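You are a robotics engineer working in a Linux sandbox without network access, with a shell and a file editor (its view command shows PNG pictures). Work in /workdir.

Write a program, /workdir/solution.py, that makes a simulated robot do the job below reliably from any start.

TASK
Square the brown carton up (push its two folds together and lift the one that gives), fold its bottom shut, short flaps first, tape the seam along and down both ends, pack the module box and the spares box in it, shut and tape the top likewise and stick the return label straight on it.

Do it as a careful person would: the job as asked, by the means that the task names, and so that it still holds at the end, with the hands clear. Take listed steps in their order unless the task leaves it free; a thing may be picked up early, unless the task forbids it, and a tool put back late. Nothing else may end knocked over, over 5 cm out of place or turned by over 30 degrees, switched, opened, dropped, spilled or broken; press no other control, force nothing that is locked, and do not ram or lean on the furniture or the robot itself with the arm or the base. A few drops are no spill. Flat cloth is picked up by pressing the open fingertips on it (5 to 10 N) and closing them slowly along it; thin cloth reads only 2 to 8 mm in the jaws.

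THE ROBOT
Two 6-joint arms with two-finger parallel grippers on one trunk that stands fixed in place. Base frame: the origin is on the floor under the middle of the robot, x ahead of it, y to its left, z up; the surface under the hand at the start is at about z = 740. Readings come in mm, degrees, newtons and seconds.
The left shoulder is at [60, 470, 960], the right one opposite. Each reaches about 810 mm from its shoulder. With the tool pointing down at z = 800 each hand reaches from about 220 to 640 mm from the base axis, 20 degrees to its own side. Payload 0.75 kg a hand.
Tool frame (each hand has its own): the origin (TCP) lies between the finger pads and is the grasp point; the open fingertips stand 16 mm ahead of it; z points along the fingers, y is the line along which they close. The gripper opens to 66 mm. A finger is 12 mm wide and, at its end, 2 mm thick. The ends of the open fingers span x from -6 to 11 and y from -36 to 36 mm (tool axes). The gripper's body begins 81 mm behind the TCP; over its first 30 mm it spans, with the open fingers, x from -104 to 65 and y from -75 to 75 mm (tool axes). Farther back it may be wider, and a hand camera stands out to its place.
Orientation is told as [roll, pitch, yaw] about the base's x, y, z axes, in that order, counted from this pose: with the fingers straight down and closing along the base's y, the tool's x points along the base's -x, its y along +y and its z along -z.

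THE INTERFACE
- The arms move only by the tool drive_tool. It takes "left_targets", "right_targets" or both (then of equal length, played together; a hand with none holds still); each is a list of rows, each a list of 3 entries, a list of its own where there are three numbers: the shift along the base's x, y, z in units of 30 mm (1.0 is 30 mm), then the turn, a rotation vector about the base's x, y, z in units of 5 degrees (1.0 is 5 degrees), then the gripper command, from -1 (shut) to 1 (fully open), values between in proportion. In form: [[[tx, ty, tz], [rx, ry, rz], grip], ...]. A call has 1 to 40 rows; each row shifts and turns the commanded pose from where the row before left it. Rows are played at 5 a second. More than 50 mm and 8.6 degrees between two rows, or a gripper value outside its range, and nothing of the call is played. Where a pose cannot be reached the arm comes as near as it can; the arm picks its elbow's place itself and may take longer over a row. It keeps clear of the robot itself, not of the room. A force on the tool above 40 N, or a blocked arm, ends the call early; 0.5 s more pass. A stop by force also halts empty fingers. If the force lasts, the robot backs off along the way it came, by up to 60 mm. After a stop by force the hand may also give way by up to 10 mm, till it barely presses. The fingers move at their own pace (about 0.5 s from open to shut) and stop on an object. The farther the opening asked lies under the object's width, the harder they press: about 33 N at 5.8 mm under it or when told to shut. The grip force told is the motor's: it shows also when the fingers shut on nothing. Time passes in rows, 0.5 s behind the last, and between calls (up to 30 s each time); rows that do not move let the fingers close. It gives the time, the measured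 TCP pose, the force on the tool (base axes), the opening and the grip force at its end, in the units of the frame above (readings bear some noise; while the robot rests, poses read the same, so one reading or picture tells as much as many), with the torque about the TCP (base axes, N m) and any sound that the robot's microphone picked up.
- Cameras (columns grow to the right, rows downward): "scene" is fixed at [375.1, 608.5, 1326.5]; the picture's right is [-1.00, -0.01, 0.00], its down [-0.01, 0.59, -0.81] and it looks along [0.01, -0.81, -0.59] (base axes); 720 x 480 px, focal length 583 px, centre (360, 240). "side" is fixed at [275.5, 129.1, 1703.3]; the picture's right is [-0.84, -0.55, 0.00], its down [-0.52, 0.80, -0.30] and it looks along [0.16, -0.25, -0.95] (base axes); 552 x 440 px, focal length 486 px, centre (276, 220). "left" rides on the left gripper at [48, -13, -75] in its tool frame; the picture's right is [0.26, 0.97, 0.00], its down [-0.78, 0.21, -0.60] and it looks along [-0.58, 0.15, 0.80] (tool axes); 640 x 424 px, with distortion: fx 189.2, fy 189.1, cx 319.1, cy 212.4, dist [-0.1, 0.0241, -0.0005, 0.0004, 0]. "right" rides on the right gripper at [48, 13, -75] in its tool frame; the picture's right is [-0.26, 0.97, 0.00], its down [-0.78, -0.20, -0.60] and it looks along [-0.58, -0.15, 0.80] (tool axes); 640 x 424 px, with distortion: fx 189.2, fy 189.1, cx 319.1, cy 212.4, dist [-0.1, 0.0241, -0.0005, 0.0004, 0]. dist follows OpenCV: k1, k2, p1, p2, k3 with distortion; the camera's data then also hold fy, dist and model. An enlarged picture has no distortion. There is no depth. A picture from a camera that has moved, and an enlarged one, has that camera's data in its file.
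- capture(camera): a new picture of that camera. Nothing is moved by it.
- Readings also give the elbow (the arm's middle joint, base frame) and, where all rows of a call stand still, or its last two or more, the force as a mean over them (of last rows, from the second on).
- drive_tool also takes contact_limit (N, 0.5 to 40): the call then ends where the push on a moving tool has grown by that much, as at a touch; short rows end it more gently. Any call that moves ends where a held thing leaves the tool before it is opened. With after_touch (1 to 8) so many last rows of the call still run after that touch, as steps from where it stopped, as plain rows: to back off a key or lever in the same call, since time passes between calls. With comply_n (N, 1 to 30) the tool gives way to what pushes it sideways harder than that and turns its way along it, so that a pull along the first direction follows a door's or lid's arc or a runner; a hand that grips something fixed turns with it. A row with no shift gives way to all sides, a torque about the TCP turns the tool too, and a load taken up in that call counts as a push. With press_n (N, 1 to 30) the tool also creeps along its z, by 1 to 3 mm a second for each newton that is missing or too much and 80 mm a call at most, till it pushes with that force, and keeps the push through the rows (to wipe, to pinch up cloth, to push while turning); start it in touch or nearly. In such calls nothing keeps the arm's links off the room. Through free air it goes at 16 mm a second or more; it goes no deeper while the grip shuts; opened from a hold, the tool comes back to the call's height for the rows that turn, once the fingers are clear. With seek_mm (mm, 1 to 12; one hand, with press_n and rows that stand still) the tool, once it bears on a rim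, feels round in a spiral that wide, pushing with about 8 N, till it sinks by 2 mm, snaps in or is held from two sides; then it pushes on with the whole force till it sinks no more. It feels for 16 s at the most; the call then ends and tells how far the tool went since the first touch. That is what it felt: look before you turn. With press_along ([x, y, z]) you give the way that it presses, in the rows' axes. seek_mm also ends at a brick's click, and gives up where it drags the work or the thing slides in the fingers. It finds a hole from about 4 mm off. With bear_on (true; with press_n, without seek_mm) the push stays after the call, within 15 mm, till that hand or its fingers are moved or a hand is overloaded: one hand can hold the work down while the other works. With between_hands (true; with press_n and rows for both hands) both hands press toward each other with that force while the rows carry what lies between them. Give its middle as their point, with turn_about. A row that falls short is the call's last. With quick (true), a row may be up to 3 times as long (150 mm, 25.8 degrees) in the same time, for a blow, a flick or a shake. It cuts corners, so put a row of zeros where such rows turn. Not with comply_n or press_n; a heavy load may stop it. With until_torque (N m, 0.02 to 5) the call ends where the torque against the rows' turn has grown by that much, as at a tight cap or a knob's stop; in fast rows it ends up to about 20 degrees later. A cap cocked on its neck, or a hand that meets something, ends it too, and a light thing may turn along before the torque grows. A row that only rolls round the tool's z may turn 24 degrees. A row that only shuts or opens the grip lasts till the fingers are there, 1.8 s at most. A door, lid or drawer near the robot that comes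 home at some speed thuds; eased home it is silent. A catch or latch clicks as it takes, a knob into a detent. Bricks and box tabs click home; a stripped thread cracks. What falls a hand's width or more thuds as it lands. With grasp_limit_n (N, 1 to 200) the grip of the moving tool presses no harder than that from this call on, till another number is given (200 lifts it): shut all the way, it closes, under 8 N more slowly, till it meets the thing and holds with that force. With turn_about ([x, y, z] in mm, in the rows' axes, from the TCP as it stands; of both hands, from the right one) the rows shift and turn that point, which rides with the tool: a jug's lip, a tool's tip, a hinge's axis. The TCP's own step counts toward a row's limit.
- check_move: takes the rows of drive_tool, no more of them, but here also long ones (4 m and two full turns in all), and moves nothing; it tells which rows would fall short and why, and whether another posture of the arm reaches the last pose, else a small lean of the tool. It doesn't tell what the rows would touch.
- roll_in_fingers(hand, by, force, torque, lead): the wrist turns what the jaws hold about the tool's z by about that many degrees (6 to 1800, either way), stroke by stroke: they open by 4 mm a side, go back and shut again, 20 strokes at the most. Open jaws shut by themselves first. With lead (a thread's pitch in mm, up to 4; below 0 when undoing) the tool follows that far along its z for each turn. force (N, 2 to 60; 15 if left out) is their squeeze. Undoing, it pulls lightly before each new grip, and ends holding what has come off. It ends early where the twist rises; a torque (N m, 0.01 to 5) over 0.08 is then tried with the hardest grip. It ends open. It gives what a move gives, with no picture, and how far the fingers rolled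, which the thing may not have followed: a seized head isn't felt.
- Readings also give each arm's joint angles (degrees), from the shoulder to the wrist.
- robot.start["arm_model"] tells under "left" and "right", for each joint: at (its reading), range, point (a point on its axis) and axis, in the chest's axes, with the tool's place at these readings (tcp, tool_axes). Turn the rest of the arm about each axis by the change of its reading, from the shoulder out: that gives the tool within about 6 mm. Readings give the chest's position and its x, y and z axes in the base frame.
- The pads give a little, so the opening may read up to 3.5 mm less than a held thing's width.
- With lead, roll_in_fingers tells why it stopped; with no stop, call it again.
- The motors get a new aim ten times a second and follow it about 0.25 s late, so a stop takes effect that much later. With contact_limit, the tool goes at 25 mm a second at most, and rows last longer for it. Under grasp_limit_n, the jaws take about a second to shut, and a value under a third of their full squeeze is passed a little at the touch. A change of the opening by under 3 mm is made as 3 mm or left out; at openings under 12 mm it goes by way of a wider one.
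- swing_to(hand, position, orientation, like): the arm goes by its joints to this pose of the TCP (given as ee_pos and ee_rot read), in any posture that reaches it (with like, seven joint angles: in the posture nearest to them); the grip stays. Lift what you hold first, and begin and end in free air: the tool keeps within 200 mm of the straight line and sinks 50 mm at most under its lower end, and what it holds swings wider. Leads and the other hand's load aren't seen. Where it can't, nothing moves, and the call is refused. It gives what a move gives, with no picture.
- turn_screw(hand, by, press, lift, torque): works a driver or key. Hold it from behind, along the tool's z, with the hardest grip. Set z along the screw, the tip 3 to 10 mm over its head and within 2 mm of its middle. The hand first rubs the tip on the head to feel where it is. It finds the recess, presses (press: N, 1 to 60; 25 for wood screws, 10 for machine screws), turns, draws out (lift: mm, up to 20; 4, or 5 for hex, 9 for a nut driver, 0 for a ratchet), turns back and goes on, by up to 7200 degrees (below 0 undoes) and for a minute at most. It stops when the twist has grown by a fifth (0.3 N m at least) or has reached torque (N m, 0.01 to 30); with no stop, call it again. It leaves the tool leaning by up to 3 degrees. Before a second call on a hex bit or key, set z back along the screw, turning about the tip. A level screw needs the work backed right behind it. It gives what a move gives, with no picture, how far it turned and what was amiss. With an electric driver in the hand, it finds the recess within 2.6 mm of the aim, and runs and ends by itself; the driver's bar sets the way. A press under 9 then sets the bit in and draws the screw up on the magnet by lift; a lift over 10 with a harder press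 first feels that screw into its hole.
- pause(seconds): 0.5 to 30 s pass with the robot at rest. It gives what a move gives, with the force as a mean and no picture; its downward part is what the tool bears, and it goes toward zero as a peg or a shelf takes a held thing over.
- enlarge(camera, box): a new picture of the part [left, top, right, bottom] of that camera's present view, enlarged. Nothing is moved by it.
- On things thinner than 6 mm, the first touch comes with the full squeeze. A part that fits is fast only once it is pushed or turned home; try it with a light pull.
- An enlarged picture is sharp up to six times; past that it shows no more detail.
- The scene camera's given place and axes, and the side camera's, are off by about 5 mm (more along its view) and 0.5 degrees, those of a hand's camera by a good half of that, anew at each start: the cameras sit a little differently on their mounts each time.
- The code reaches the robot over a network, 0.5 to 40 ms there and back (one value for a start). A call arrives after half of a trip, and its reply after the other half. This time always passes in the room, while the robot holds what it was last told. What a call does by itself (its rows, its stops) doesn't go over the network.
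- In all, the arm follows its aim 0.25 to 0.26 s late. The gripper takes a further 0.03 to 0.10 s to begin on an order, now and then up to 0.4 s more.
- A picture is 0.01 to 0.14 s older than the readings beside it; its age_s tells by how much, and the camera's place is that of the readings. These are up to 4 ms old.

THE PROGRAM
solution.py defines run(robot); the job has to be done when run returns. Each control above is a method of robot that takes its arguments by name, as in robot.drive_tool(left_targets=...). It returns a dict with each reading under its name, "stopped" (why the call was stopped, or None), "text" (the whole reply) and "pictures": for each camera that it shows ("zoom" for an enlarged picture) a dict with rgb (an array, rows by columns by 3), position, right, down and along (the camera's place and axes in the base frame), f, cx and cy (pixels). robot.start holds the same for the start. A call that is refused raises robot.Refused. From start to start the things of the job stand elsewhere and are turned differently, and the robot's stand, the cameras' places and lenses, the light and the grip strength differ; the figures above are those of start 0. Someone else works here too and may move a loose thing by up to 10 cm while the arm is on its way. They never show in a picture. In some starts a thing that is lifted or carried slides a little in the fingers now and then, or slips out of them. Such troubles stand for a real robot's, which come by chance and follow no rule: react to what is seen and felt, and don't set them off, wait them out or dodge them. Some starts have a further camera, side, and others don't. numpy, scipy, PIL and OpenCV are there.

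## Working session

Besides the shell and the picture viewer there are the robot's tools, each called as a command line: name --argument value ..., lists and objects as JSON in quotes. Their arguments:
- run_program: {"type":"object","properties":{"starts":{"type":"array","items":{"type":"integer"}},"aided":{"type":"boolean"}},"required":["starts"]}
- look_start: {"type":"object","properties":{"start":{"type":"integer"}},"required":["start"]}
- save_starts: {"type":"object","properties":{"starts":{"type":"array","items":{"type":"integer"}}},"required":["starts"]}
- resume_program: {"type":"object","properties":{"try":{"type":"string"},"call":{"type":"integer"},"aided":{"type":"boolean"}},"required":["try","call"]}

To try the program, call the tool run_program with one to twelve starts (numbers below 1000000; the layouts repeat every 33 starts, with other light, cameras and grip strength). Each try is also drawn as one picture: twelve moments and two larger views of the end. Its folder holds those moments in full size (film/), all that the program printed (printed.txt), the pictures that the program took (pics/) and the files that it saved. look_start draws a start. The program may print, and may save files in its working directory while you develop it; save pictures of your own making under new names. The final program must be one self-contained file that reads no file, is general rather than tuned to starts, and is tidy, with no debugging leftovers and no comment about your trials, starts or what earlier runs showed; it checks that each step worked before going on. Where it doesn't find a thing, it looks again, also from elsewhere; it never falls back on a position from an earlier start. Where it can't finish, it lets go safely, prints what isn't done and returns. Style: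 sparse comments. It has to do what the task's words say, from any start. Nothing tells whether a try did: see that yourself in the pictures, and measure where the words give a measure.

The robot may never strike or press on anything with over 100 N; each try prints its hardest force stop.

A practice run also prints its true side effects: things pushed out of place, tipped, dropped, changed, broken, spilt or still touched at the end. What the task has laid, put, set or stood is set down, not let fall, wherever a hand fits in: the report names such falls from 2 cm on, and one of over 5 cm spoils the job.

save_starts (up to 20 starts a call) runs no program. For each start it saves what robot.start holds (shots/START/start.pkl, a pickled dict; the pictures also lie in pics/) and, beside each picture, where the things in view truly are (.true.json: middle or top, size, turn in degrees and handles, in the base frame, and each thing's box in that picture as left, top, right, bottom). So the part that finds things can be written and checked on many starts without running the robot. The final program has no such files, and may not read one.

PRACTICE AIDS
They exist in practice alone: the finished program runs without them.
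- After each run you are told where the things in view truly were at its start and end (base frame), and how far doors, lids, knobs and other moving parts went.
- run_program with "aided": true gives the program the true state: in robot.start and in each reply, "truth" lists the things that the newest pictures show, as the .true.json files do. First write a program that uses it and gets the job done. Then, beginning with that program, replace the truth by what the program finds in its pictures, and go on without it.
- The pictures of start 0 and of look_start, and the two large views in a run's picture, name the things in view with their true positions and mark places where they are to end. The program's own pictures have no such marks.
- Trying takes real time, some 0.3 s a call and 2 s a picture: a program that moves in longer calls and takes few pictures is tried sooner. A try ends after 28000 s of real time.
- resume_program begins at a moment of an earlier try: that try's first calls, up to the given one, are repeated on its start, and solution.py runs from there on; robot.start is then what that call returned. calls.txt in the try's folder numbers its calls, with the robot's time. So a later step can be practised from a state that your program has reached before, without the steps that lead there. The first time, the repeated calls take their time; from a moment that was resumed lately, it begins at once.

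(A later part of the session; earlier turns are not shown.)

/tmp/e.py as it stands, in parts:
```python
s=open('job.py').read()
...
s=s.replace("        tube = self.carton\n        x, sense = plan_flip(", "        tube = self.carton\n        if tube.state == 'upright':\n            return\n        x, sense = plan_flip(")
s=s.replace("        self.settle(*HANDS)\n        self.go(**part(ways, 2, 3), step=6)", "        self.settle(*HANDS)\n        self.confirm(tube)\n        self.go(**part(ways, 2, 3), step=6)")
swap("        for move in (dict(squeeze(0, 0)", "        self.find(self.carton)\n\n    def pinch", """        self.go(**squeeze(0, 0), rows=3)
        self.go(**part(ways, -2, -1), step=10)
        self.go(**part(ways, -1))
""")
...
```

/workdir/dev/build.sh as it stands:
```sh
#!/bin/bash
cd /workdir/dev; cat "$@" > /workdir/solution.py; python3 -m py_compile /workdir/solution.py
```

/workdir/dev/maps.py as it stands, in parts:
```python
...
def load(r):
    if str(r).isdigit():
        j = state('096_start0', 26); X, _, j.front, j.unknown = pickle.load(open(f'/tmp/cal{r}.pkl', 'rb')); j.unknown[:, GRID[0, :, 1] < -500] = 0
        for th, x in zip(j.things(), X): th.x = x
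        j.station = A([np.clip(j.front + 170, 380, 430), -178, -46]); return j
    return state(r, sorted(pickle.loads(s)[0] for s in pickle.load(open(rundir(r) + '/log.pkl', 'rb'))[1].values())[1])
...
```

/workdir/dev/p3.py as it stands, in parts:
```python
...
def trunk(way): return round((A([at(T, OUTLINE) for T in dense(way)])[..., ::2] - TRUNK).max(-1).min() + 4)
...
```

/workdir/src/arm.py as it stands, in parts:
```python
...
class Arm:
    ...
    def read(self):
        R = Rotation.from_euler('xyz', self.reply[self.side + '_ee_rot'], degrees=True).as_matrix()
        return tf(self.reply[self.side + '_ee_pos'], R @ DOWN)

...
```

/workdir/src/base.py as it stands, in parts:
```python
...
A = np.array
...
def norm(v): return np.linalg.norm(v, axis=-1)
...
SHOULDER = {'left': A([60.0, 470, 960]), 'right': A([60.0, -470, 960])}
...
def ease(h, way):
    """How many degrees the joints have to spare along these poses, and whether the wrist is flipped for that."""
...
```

```bash
cd /workdir; cat > /tmp/c.py <<'E'
exec(open('/workdir/dev/st.py').read())
import re, collections
from scipy.optimize import least_squares
out, st = pickle.load(open('/workdir/runs/129_start36/trunk.pkl', 'rb'))
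S = []; kinds = collections.Counter()
for h, G, b, c, n, text in out:
    m = re.findall(r'row (\d+): ([^;]*); short by ([\d.]+) mm and ([\d.]+)', text)
    if not m: S.append((h, G, c, 0, b)); kinds['ok'] += 1; continue
    kinds[m[0][1], len(m), int(m[0][0]) == n] += 1
    if len(m) > 1 or int(m[0][0]) != n or 'body' not in m[0][1] or float(m[0][3]) > 1: continue
    S.append((h, G, c, float(m[0][2]), b))
print(kinds)
C = A([s[2] for s in S]); B = A([s[4] for s in S]); D = A([s[3] for s in S]); hit = D > 0; sh = A([SHOULDER[s[0]] for s in S])
T = C.copy(); u = B[:, :3, 3] - C[:, :3, 3]; T[:, :3, 3] += D[:, None] * u / norm(u)[:, None]
SP = A([[0, 30, -9, 22], [-2, 32, -44, 37], [21, 52, -49, 15], [-1, 52, -89, 33], [56, 10, -83, 14], [-92, 11, -114, 25], [-47, 0, -123, 37], [3, 0, -152, 43], [0, 0, -200, 45]], float)
SP = np.vstack([SP, SP * [1, -1, 1, 1]])
def box(d): return norm(np.maximum(d, 0)) + np.minimum(d.max(-1), 0)
W = np.einsum('nij,kj->nki', T[:, :3, :3], SP[:, :3]) + T[:, None, :3, 3]
dt = box(W[..., ::2] - [172.5, 832]) - SP[:, 3]
R = norm((W - sh[:, None])[..., :2])
print('trunk only', np.percentile(dt.min(1)[hit], [2, 10, 30, 50, 70, 90, 98]).round(), np.percentile(dt.min(1)[~hit], [0, 2, 10]))
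def dist(p): return np.minimum(dt, box(np.stack([R - p[0], W[..., 2] - p[1]], -1)) - SP[:, 3])
def res(p): d = dist(p).min(1); return np.where(hit, d, np.minimum(d, 0))
for p0 in ([127, 905], [100, 950], [140, 860]):
    r = least_squares(res, p0, loss='soft_l1', f_scale=2); print(r.x, r.cost, np.percentile(res(r.x)[hit], [2, 10, 50, 90, 98]).round(1), np.percentile(res(r.x)[~hit], [0, 2, 10]))
d = dist(r.x); i = d.argmin(1); k = hit & (dt.min(1) > 6); n = np.arange(len(i))
old = A([ease(s[0], [t, t])[0] for s, t in zip(S, T)]); print('old', np.percentile(old[hit], [2, 10, 50, 90, 98]))
print(np.c_[i % 9, R[n, i], W[n, i, 2], d.min(1), dt.min(1), old][k][np.argsort(W[n, i, 2][k])][::max(1, k.sum() // 30)].round())
E
python3 /tmp/c.py
```

```text
Counter({'ok': 505, ("the arm would meet the robot's body", 1, True): 192, ("the arm can't take that pose from this posture", 1, False): 3})
trunk only [-7. -3. -1. -0.  2. 15. 39.] [-27.6  -0.9   6.2]
[103.9 875.3] 829.5117220103402 [-11.5  -4.   -0.2   4.2   8.3] [-27.6  -2.8   0. ]
[103.9 875.3] 829.5117222317876 [-11.5  -4.   -0.2   4.2   8.3] [-27.6  -2.8   0. ]
[103.9 875.3] 829.5117220478717 [-11.5  -4.   -0.2   4.2   8.3] [-27.6  -2.8   0. ]
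old [-36.1 -14.9  -5.1   8.3  15.2]
[[  5. 133. 858.   4.   6. -13.]
 [  5. 129. 859.  -0.   7. -17.]
 [  5. 133. 860.   4.   7. -10.]
 [  5. 131. 861.   2.   9. -12.]
 [  5. 137. 864.   7.   7.   0.]
 [  5. 129. 864.   1.  11.  -9.]
 [  5. 134. 865.   5.  12.  -6.]
 [  5. 137. 866.   8.  10.  -9.]
 [  5. 133. 867.   4.  12. -12.]
 [  5. 126. 868.  -3.  13. -17.]
 [  5. 137. 869.   8.  12.  -7.]
 [  5. 132. 870.   3.  15. -15.]
 [  5. 138. 871.   9.  15.  -6.]
 [  5. 134. 875.   5.  20. -10.]
 [  5. 134. 876.   5.  23.  -6.]
 [  5. 133. 880.   4.  25.  -7.]
 [  5. 135. 881.   7.  25. -11.]
 [  8. 133. 882. -15.   7. -38.]
 [  8. 130. 883. -18.   8. -40.]
 [  5. 133. 885.   5.  27.  -5.]
 [  5. 132. 886.   5.  28.  -5.]
 [  5. 126. 887.  -0.  30. -15.]
 [  7. 141. 888.  -4.  19.  -9.]
 [  5. 133. 888.   7.  31.  -3.]
 [  5. 123. 889.  -2.  32. -11.]
 [  5. 125. 890.   0.  34.  -9.]
 [  5. 129. 893.   6.  37.  -4.]
 [  5. 129. 895.   7.  38.  -7.]
 [  5. 122. 896.   2.  40. -15.]
 [  5. 123. 899.   5.  42.  -9.]
 [  5. 127. 902.  10.  46.  -6.]
 [  8. 127. 909.  -4.  14. -10.]
 [  5. 123. 910.  14.  53.  -4.]
 [  5. 119. 911.  14.  29.  -7.]]
```

```bash
cd /workdir; ls; wc -l src/*.py; cat b.sh; cat src/build.sh; cat src/base.py
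```

```text
L
S
__pycache__
b.sh
dev
mont.py
pics
runs
shots
solution.py
src
start0
   244 src/arm.py
   194 src/base.py
   152 src/hook.py
   579 src/job.py
   137 src/know.py
   133 src/plan.py
   205 src/see.py
   187 src/shape.py
    24 src/t_sv.py
    90 src/view.py
   225 src/ways.py
  2170 total
#!/bin/bash
# b.sh "python settings" [run call]  -> solution.py with hooks; with run+call embeds the state for resume
cd /workdir/src; cat base.py view.py shape.py see.py arm.py ways.py plan.py know.py job.py hook.py > ../solution.py; echo "$1" >> ../solution.py
if [ -n "$2" ]; then python3 - "$2" "$3" <<'P'
import sys, pickle, zlib, base64, glob
S = pickle.load(open(glob.glob(f'/workdir/runs/{sys.argv[1]}*/log.pkl')[0], 'rb'))[1]
s = [s for s in S.values() if pickle.loads(s)[0] == int(sys.argv[2])][0]
open('/workdir/solution.py', 'a').write(f'Dev.STATE = {base64.b64encode(zlib.compress(s))!r}\n'); print('resume at call', pickle.loads(s)[0])
P
fi
python3 -m py_compile ../solution.py; python3 -m pyflakes ../solution.py 2>/dev/null | grep -v "imported but\|redefinition"
#!/bin/bash
cd /workdir/src; cat "$@" > /workdir/solution.py; python3 -m py_compile /workdir/solution.py
"""Erects, packs, tapes and labels a carton with two arms. Lengths are in mm, angles in degrees, forces in N."""
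from contextlib import suppress

import cv2
import numpy as np
from scipy.spatial import cKDTree
from scipy.spatial.transform import Rotation

A = np.array
EX, EY, EZ = np.eye(3)
HANDS = ('left', 'right')
BENCH = 740.0
DOWN = np.diag([-1.0, 1.0, -1.0])
TIP = A([0, 0, 16.0])


class Trouble(Exception):
    """A step did not work."""


# ---------------------------------------------------------------- geometry

def other(h): return HANDS[h == 'left']
def sd(a): return np.sin(np.radians(a))
def cd(a): return np.cos(np.radians(a))
def norm(v): return np.linalg.norm(v, axis=-1)
def unit(v): return A(v, float) / norm(v)
def wrap(a, period=360.0): return (a + period / 2) % period - period / 2
def rv(v): return Rotation.from_rotvec(np.radians(v)).as_matrix()
def vr(R): return np.degrees(Rotation.from_matrix(R).as_rotvec())
def rx(a): return A([[1, 0, 0], [0, cd(a), -sd(a)], [0, sd(a), cd(a)]])
def ry(a): return A([[cd(a), 0, sd(a)], [0, 1, 0], [-sd(a), 0, cd(a)]])
def rz(a): return A([[cd(a), -sd(a), 0], [sd(a), cd(a), 0], [0, 0, 1]])
def axes(z, y): return np.column_stack([np.cross(y, z), y, z])


def tf(p=(0, 0, 0), R=None):
    T = np.eye(4)
    T[:3, 3] = p
    if R is not None:
        T[:3, :3] = R
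    return T


def inv(T): return tf(-T[:3, :3].T @ T[:3, 3], T[:3, :3].T)
def at(T, p): return np.asarray(p, float) @ T[:3, :3].T + T[:3, 3]
def up(T, z): return tf([0, 0, z]) @ T
def back(T, d): return T @ tf([0, 0, -d])
def tip(T): return at(T, TIP)
def nudge(T, x): return T @ tf(x[:3], rv(x[3:6]))
def place(x, z=BENCH): return tf([x[0], x[1], z], rz(x[2]))
def yaw_of(T): return np.degrees(np.arctan2(T[1, 0], T[0, 0]))
def turn_between(T0, T1): return vr(T1[:3, :3] @ T0[:3, :3].T)


def blend(T0, T1, s):
    return tf(T0[:3, 3] + s * (T1[:3, 3] - T0[:3, 3]), rv(s * turn_between(T0, T1)) @ T0[:3, :3])


def tool(p, head, tilt=0.0, roll=0.0):
    """Fingertips at p, leaning by `tilt` so that they point toward `head`; `roll` turns about the fingers."""
    R = rz(head) @ ry(-tilt) @ rz(roll) @ DOWN
    return tf(A(p, float) - 16 * R[:, 2], R)


def eye(p, dist, head, tilt, roll=0.0):
    """The tool pose whose camera sees p clear of the fingers, from that distance and direction."""
    R = rz(head) @ ry(-tilt) @ rz(roll) @ DOWN
    S = R @ ry(10)
    return tf(A(p, float) - dist * R[:, 2] - S @ [48, 0, -75], S)


# ---------------------------------------------------------------- kinematics

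SHOULDER = {'left': A([60.0, 470, 960]), 'right': A([60.0, -470, 960])}
TRUNK = A([186.0, 816])  # x and z of its upper front edge
PILLAR = 127.0, 905.0  # radius and top of what bears each shoulder
HULL = A([[x, s * y, z] for s in (-1, 1) for x, y, z in ((-6, 36, 16), (11, 36, 16), (0, 46, -12), (0, 52, -40), (12, 86, -83), (-12, 86, -83), (0, 86, -100), (55, 25, -68),
          (55, 25, -110), (-104, 15, -92), (-104, 15, -112), (-92, 22, -135), (34, 34, -150), (-34, 34, -150), (34, 34, -230), (-34, 34, -230))])
SIGN = {'left': -1, 'right': 1}
UPPER, FORE, HAND, BEND = np.hypot(300, 60), 300.0, 200.0, np.degrees(np.arctan2(60, 300))
LIMITS = A([[-175, -104, 2, -175, -105, -175], [175, 70, 178, 175, 126, 175]], float)
STIFF = np.radians([77, 265, 227, 45, 55, 20])
FRICTION = A([0.13, 0.65, 0.4, 0.18, 0.13, 0.17])


def chain(h, q):
    """The tool's pose, and a point and the direction of each joint's axis."""
    s = SIGN[h]
    R0 = rz(s * q[0])
    elbow = SHOULDER[h] + R0 @ ry(q[1]) @ [60, 0, 300]
    R2 = R0 @ ry(q[1] + q[2])
    w = elbow + FORE * R2[:, 2]
    R3 = R2 @ rz(s * q[3])
    R = R3 @ ry(q[4]) @ rz(s * q[5])
    return (tf(w + HAND * R[:, 2], R), A([SHOULDER[h], SHOULDER[h], elbow, w, w, w]),
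            A([s * EZ, R0[:, 1], R0[:, 1], s * R2[:, 2], R3[:, 1], s * R[:, 2]]))


def fk(h, q): return chain(h, q)[0]
def foot(h, error): return nudge(tf(SHOULDER[h]), error[6:12]) @ tf(-SHOULDER[h])


def ik(h, T, flip=False):
    s = SIGN[h]
    w = T[:3, 3] - HAND * T[:3, 2] - SHOULDER[h]
    d = norm(w)
    if not 100 < d < UPPER + FORE - 0.5:
        return None
    head, slope = np.degrees(np.arctan2([w[1], np.hypot(w[0], w[1])], [w[0], w[2]]))
    a, b = np.degrees(np.arccos([(UPPER**2 + d**2 - FORE**2) / (2 * UPPER * d),
                                 (UPPER**2 + FORE**2 - d**2) / (2 * UPPER * FORE)]))
    M = (rz(head) @ ry(slope - a + 180 - b)).T @ T[:3, :3]
    q4, q5, q6 = np.degrees(np.arctan2([M[1, 2], np.hypot(M[0, 2], M[1, 2]), M[2, 1]], [M[0, 2], M[2, 2], -M[2, 0]]))
    if flip:
        q4, q5, q6 = wrap(q4 + 180), -q5, wrap(q6 + 180)
    return A([s * head, slope - a - BEND, 180 - b + BEND, s * q4, q5, s * q6])


def follow(h, T, q0):
    """The joint angles for T that lie nearest to q0."""
    q = ik(h, T)
    if q is None:
        return None
    both = q, q * [1, 1, 1, 1, -1, 1] + [0, 0, 0, 180, 0, 180]
    return min((q0 + wrap(c - q0) for c in both), key=lambda c: np.abs(c - q0).sum())


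def dense(way, step=30.0, turn=8.0):
    out = way[:1]
    for T0, T1 in zip(way, way[1:]):
        n = int(max(norm(T1[:3, 3] - T0[:3, 3]) / step, norm(turn_between(T0, T1)) / turn)) + 1
        out += [blend(T0, T1, (i + 1) / n) for i in range(n - 1)] + [T1]
    return out


def ease(h, way):
    """How many degrees the joints have to spare along these poses, and whether the wrist is flipped for that."""
    way, best = dense(way), (-99.0, False)
    P = np.vstack([at(T, HULL) for T in way])
    off_body = min((P[:, ::2] - TRUNK).max(1).min(), np.maximum(norm((P - SHOULDER[h])[:, :2]) - PILLAR[0], P[:, 2] - PILLAR[1]).min())
    for flip in (False, True):
        Q = [ik(h, way[0], flip)]
        for T in way:
            if Q[-1] is not None:
                Q.append(follow(h, T, Q[-1]))
        if Q[-1] is None:
            break
        Q = A(Q)
        spare = min((Q - LIMITS[0]).min(), (LIMITS[1] - Q).min(), Q[:, 2].min() - BEND - 5,
                    45 - np.abs(np.diff(Q, axis=0)).max(), 2 * np.abs(Q[:, 4]).min() - 8, off_body)
        best = max(best, (float(spare), flip))
        if spare > 10:
            break
    return best


def swing(h, q0, q1, floor, outline):
    """Joint angles from q0 to q1: the wrist goes round the shoulder, with the hand's outline above floor(points)."""
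    wrists = [at(fk(h, q), [0, 0, -HAND]) - SHOULDER[h] for q in (q0, q1)]
    w0, w1 = (A([norm(w[:2]), w[2]]) for w in wrists)
    n = int(max(np.abs(q1 - q0).max() / 4, norm(w1 - w0) / 25)) + 1

    def angles(s, more):
        w = w0 + s * (w1 - w0) + more
        w *= min(1, (UPPER + FORE - 1) / norm(w))
        q = q0 + s * (q1 - q0)
        q[1:3] = ik(h, tf(SHOULDER[h] + [w[0], 0, w[1] + HAND]))[1:3]
        return q

    def lack(q):
        P = at(fk(h, q), outline)
        return np.maximum([150 - norm((P - SHOULDER[h])[:, :2]).min(), (floor(P) - P[:, 2]).max()], 0)

    def rise(s, more):
        return [angles(s, more * k) for k in np.arange(0, 1, 25 / max(norm(more), 25))]

    S, more = np.linspace(0, 1, n + 1), np.zeros((n + 1, 2))
    for _ in range(3):
        more += [lack(angles(s, m)) for s, m in zip(S, more)]
    more = (more - 25 * np.abs(np.arange(n + 1) - np.arange(n + 1)[:, None])[..., None]).max(1)
    return A(rise(0, more[0]) + [angles(s, m) for s, m in zip(S, more)] + rise(1, more[-1])[::-1])


def lead(h, q, push, point, load):
    """How far the soft joints must be aimed ahead to bear the arm, a load and a push at a point of the tool."""
    T, P, ax = chain(h, q)

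    def torque(p, force, n=6):
        return (ax * np.cross(p - P, force)).sum(1) * (np.arange(6) < n) / 1000

    return (torque(P[2], 5.5 * EZ, 2) + torque(P[3], 7 * EZ, 3) + torque(at(T, point), push)
            + torque(at(T, load[1]), load[0] * EZ)) / STIFF
```

```bash
cd /workdir; cat src/view.py src/shape.py
```

```text
# ---------------------------------------------------------------- pictures

HUES = {'card': (0.23, 0.33), 'bench': (-0.25, 0.13), 'green': (-0.62, 0.40), 'tape': (0.42, 0.78),
        'pink': (0.42, -0.06), 'blue': (-0.45, -0.36), 'pale': (-0.17, -0.15), 'grey': (0.0, 0.02)}
COLOURS = [*HUES, 'dark', 'white']


def colours(*names): return A([c in names for c in COLOURS], np.float32)


def chroma(rgb):
    x = np.log(rgb + 4.0)
    return x[..., :2] - x[..., 1:]


def sample(image, uv):
    uv = uv.astype(np.float32)
    parts = [cv2.remap(image[..., i:i + 4], uv, None, cv2.INTER_LINEAR) for i in range(0, image.shape[2], 4)]
    return np.dstack(parts)


class Camera:
    """`error` holds what is amiss in the joints that carry the camera, in the arm's foot and in the mount."""

    def __init__(self, name):
        self.name, self.error, self.gain = name, np.zeros(18), np.ones(3, np.float32)
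        self.sigma = A([1, 0.7, 1, 3, 2.5, 4, 4, 2.5, 2.5, 0.25, 0.25, 0, 2, 2, 4, 0.3, 0.3, 0.3] if name in HANDS else
                       [0] * 12 + [3, 3, 7, 0.4, 0.4, 0.4])

    def balance(self, pictures):
        """Set the colours and the brightness by the bench."""
        rgb = np.concatenate([cv2.blur(p, (5, 5))[::4, ::4].reshape(-1, 3) for p in pictures]).astype(np.float32)
        rgb = rgb[rgb[:, 1] > 45]
        hue = HUES['bench']
        for reach in (0.2, 0.15, 0.1, 0.07):
            near = norm(chroma(rgb) - hue) < reach
            if near.sum() < 200:
                return
            hue = np.median(chroma(rgb[near]), axis=0)
        red, blue = np.exp((HUES['bench'] - hue) * [1, -1])
        self.gain = A([red, 1, blue], np.float32) * 115 / np.median(rgb[near, 1]).astype(np.float32)


class View:
    """A picture, and where it was taken from."""

    def __init__(self, picture, camera, q=None, read=np.eye(4)):
        self.camera, self.q, self.rgb, self.sorted = camera, q, picture['rgb'], None
        self.f, self.c = A([picture['f'], picture.get('fy', picture['f'])]), A([picture['cx'], picture['cy']])
        self.dist = A(picture.get('dist', np.zeros(5)), float)
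        R = Rotation.from_matrix(np.column_stack([picture[k] for k in ('right', 'down', 'along')])).as_matrix()
        self.mount = inv(read) @ tf(picture['position'], R)

    def hand(self, error=None):
        error = self.camera.error if error is None else error
        return np.eye(4) if self.q is None else foot(self.camera.name, error) @ fk(self.camera.name, self.q + error[:6])

    def pose(self, error=None):
        error = self.camera.error if error is None else error
        return self.hand(error) @ nudge(self.mount, error[12:])

    def project(self, X, T=None):
        T = self.pose() if T is None else T
        d = (np.asarray(X, float) - T[:3, 3]) @ T[:3, :3]
        x = d[..., :2] / np.maximum(d[..., 2:], 1e-3)
        k1, k2, p1, p2, k3 = self.dist
        r2, a, b = np.minimum((x**2).sum(-1, keepdims=True), 9.0), x[..., :1], x[..., 1:]
        skew = np.concatenate([2 * p1 * a * b + p2 * (r2 + 2 * a * a), p1 * (r2 + 2 * b * b) + 2 * p2 * a * b], -1)
        return (x * (1 + r2 * (k1 + r2 * (k2 + r2 * k3))) + skew * (r2 < 9)) * self.f + self.c

    def image(self):
        """For each pixel, its share in each of COLOURS, and then its red, green and blue."""
        if self.sorted is None:
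            rgb = cv2.GaussianBlur(self.rgb * self.camera.gain, (0, 0), 0.6)
            top, hue = rgb.max(-1, keepdims=True), chroma(rgb)
            fade = np.clip(top / (top + 12) / 0.89, 0.3, 1)
            d = np.dstack([((hue - fade * A(c, np.float32))**2).sum(-1) for c in HUES.values()])
            p = np.exp((d.min(-1, keepdims=True) - d) / 0.01)
            black = np.clip((46 - top) / 12, 0, 1)
            p = (1 - black) * p / p.sum(-1, keepdims=True) + black * np.eye(len(HUES))[-1]
            dark, white = np.clip((85 - top) / 20, 0, 1), np.clip((top - 120) / 25, 0, 1)
            pale, grey = p[..., -2:-1], p[..., -1:]
            self.sorted = np.dstack([p[..., :-2], pale * (1 - dark), grey * (1 - dark - white), (pale + grey) * dark,
                                     grey * white, rgb]).astype(np.float32)
        return self.sorted

    def shows(self, X):
        """The colours seen at a grid of points."""
        return sample(self.image()[..., :-3], np.clip(self.project(X), -9, 9999))

# ---------------------------------------------------------------- shapes

CUBE = A([[x, y, z] for x in (-1, 1) for y in (-1, 1) for z in (-1, 1)], float)[
    [[0, 1, 3, 2], [4, 6, 7, 5], [0, 4, 5, 1], [2, 3, 7, 6], [0, 2, 6, 4], [1, 5, 7, 3]]]
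TINTED = colours(*COLOURS[:7])
SURFACES = {'card': (colours('card', 'tape'), TINTED - colours('card', 'tape')),
            'pink': (colours('pink'), TINTED - colours('pink')),
            'green': (colours('green'), TINTED - colours('green')),
            'blue': (colours('blue'), TINTED - colours('blue', 'pale')),
            'tape': (colours('tape'), TINTED - colours('tape')),
            'dark': (colours('dark'), colours('bench')),
            'white': (colours('white', 'grey'), colours('dark', 'bench', 'card', 'tape')),
            'other': (colours(), colours())}
INSIDE, OUTSIDE = A(list(SURFACES.values())).transpose(1, 0, 2)


def block(centre, size): return CUBE * A(size) / 2 + centre


def drum(centre, radius, z0, z1, n=20):
    a = np.arange(n + 1) * 360 / n
    low, high = (np.column_stack([centre[0] + radius * cd(a), centre[1] + radius * sd(a), 0 * a + z]) for z in (z0, z1))
    return A([[low[i], low[i + 1], high[i + 1], high[i]] for i in range(n)] +
             [[[*centre[:2], z1], *high[i:i + 3]] for i in range(0, n, 2)])


def rims(faces, gap):
    """Points along the edges of these faces."""
    ends = zip(faces.reshape(-1, 3), np.roll(faces, -1, 1).reshape(-1, 3))
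    return np.vstack([np.linspace(a, b, int(norm(b - a) / gap) + 1, endpoint=False) for a, b in ends])


def cloud(faces, gap): return np.unique(rims(faces, gap).round(), axis=0)


def circle(centre, radius):
    a = np.arange(0, 360, 18)
    return np.column_stack([cd(a), sd(a)]) * radius + centre


def border(centre, size):
    corners = A([[-1, -1], [1, -1], [1, 1], [-1, 1], [-1, -1]]) * A(size) / 2 + centre
    return np.vstack([np.linspace(a, b, int(norm(b - a) * 16 / sum(size)) + 2, endpoint=False) for a, b in zip(corners, corners[1:])])


class Thing:
    """A thing on the bench at `x` (x, y, yaw). `parts` are its faces, `stencil` is how it looks from above."""

    def __init__(self, name, period, parts, stencil=(), level=17.0):
        self.name, self.period, self.parts, self.stencil, self.level = name, period, parts, stencil, level
        self.x, self.sigma = None, A([15.0, 15, 8])
        self.kinds = np.concatenate([[list(SURFACES).index(kind)] * len(faces) for kind, faces in parts])
        self.local = np.concatenate([faces for _, faces in parts])

    def pose(self, x=None): return place(self.x if x is None else x)
    def faces(self, x): return at(self.pose(x), self.local)


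def box(name, colour, size):
    size = A(size, float)
    thing = Thing(name, 180, [(colour, block([0, 0, size[2] / 2], size))],
                  [(colours(colour), border(0, size[:2] - 3)), (colours(colour, 'white', 'grey'), border(0, size[:2] - 30)),
                   (SURFACES[colour][1], border(0, size[:2] + 40))], size[2] * 0.7)
    thing.size = size
    return thing


ROLLER, ROLL, HANDLE = A([141.5, -51, 0]), A([35, 9, 0]), A([-89.5, -17.5, 0])


def tape_gun():
    mid = A([0, 0, 29])
    strip = block(mid, [105, 1, 48]) @ rz(-42).T + [112, -3, 0]
    plate = A([[[-45, -30, 2], [135, -58, 2], [60, 30, 2], [-45, 12, 2]]], float)
    return Thing('tape gun', 360,
                 [('blue', block(HANDLE + mid, [128, 19.5, 30])), ('tape', drum(ROLL, 53.8, 5, 53)), ('blue', drum(ROLL, 37, 52, 53.5)),
                  ('other', drum(ROLLER, 12.5, 5, 53, 8)), ('other', strip), ('other', plate)],
                 [(colours('tape'), circle(ROLL[:2], 47)), (colours('blue'), circle(ROLL[:2], 22)),
                  (colours('blue'), border(HANDLE[:2], (110, 6))), (SURFACES['blue'][1], border(HANDLE[:2] - [15, 0], (135, 60)))], 45.0)


def label_feeder():
    return Thing('label feeder', 360, [('dark', block([0, 37, 37], [118, 108, 74])), ('white', block([0, 0, 75], [64.5, 101, 0.4]))],
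                 [(colours('white', 'grey'), border(0, (52, 88))), (colours('dark'), border([0, 44], (96, 76))[10:]),
                  (TINTED, border([0, 20], (165, 185)))], 75.0)


def return_label(high=0.0, x=None):
    label = Thing('label', 180, [('white', block([0, 0, high], [64.5, 101, 0.4]))],
                  [(colours('white', 'grey'), border(0, (52, 88))), (TINTED, border(0, (76, 112)))], high)
    label.x = A(x)
    return label


def flat_carton(x=None):
    carton = Thing('carton', 180, [('card', block([69.5, 0, 6], [335, 238, 8]))],
                   [(colours('card'), border([70, 0], (315, 218))), (SURFACES['card'][1], border([70, 0], (360, 262)))], 10.0)
    carton.x, carton.state = x, 'flat'
    return carton


class Tube(Thing):
    """The opened carton. Behind its place, `x` has the angle of its walls, then how far the flaps at its
    free end are folded in: those at -y, +x, +y and -x."""

    def __init__(self, state, x, square=90.0, flaps=(0, 0, 0, 0), taped=False):
        self.name, self.state, self.taped, self.period = 'carton', state, taped, 180
        self.x = A([*x[:3], square, *flaps], float)
        self.sigma = A([15, 15, 8, 0 if state == 'upright' or taped else 6] + [0 if state == 'lying' or taped else 10] * 4, float)
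        self.kinds = np.zeros(72, int)
        size = A([207, 240 if state == 'lying' else 147])
        self.stencil, self.level = [(SURFACES['card'][0], border(0, size - 20)), (SURFACES['card'][1], border(0, size + 50))], 10.0

    def middle(self, x=None):
        x = self.x if x is None else x
        if self.state == 'lying':
            return place(x) @ tf([70 * cd(x[3]), 0, 3.5 + 70 * sd(x[3])], rx(90))
        return up(place(x), 120 if self.state == 'inverted' else 51.5)

    def rim(self, x=None): return up(self.middle(x), 48)

    def face(self, yaw):
        """Of the two equal ways to name the carton's sides, take the one nearer to that yaw."""
        if abs(wrap(self.x[2] - yaw)) > 90:
            self.x[4:] = np.roll(self.x[4:], 2)
        self.x[2] = yaw + wrap(self.x[2] - yaw, 180)

    def faces(self, x):
        corners = A([[u * 100 + v * 70 * cd(x[3]), v * 70 * sd(x[3]), 0] for u, v in ((-1, -1), (1, -1), (1, 1), (-1, 1))])
        out, M = [], self.middle(x)
        for i, (p, q) in enumerate(zip(corners, np.roll(corners, -1, 0))):
            u, length, high = unit(q - p), norm(q - p), 44.5 if i % 2 else 48
            wall = M @ tf((p + q) / 2 + 1.75 * np.cross(u, EZ), np.column_stack([u, np.cross(EZ, u), EZ]))
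            out.append(at(wall, block(0, [length + 2, 3.5, 2 * high])))
            for s, a in ((1, x[4 + i]), (-1, 90 if self.state == 'upright' else 0)):
                out.append(at(wall @ tf([0, 0, s * high], rx(-s * a)), block([0, 0, s * (119 - high) / 2], [length - 4, 3.5, 119 - high])))
        return np.concatenate(out)


def variants(carton):
    """The states that the carton may have got into."""
    x, state = carton.x[:3], carton.state
    if state in ('flat', 'lying'):
        return [flat_carton(x), *(Tube('lying', x, a) for a in (20, 50, 85)), Tube('inverted', x, 85)]
    if carton.taped:
        return [Tube('upright', x)] if state == 'inverted' else []
    return [Tube(state, x, 88, flaps * 2) for flaps in ((-25, 0), (0, 50), (55, 85), (90, 90))] + [
        Tube(state, x, 88, (a, 85, 70 - a, 85)) for a in (10, 60)] + [Tube(state, x, 60)] * (state == 'inverted')


class Held(Thing):
    """A thing that rides with the tool; `x` is how it has slid in the fingers."""

    def __init__(self, thing, hand, in_hand, pitch):
        super().__init__(thing.name, thing.period, thing.parts)
        self.hand, self.in_hand, self.x, self.sigma = hand, in_hand, A([0, 0, 0, 0, pitch, 0.0]), A([5, 1, 5, 1, 6, 1.0])

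    def pose(self, x=None): return nudge(self.hand, self.x if x is None else x) @ self.in_hand


BODY = cloud(np.vstack([block([0, 0, -94], [36, 146, 32]), block([47.5, 0, -87.5], [35, 60, 45]),
                        block([-61, 0, -117.5], [86, 48, 45]), block([0, 0, -170], [60, 60, 120])]), 20)


def hand_cloud(way, opening=0.0):
    fingers = [[x, s * (opening / 2 + 2 + 0.445 * min(d, 70)), 16 - d] for d in range(0, 90, 14) for s in (-1, 1) for x in (-4 - d / 7, 9 + d / 10)]
    return np.vstack([at(T, np.vstack([BODY, fingers])) for T in dense(way, 25, 12)])


OUTLINE = hand_cloud([np.eye(4)], 66)


def arm_cloud(h, Q, outline=OUTLINE):
    """Points on the whole arm at each of these joint angles."""
    out = []
    for T, P, _ in (chain(h, q) for q in Q):
        links = np.vstack([np.linspace(P[0], P[2], 7), np.linspace(P[2], P[3], 7)])
        out += [at(T, outline), (links[:, None] + 40 * np.vstack([np.eye(3), -np.eye(3)])).reshape(-1, 3)]
    return np.vstack(out)


def swept(h, way, outline=OUTLINE):
    return arm_cloud(h, [q for q in (ik(h, T) for T in dense(way, 40, 15)) if q is not None], outline)


def gap(P, Q): return min(cKDTree(P).query(Q, distance_upper_bound=100)[0].min(), 100)
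```

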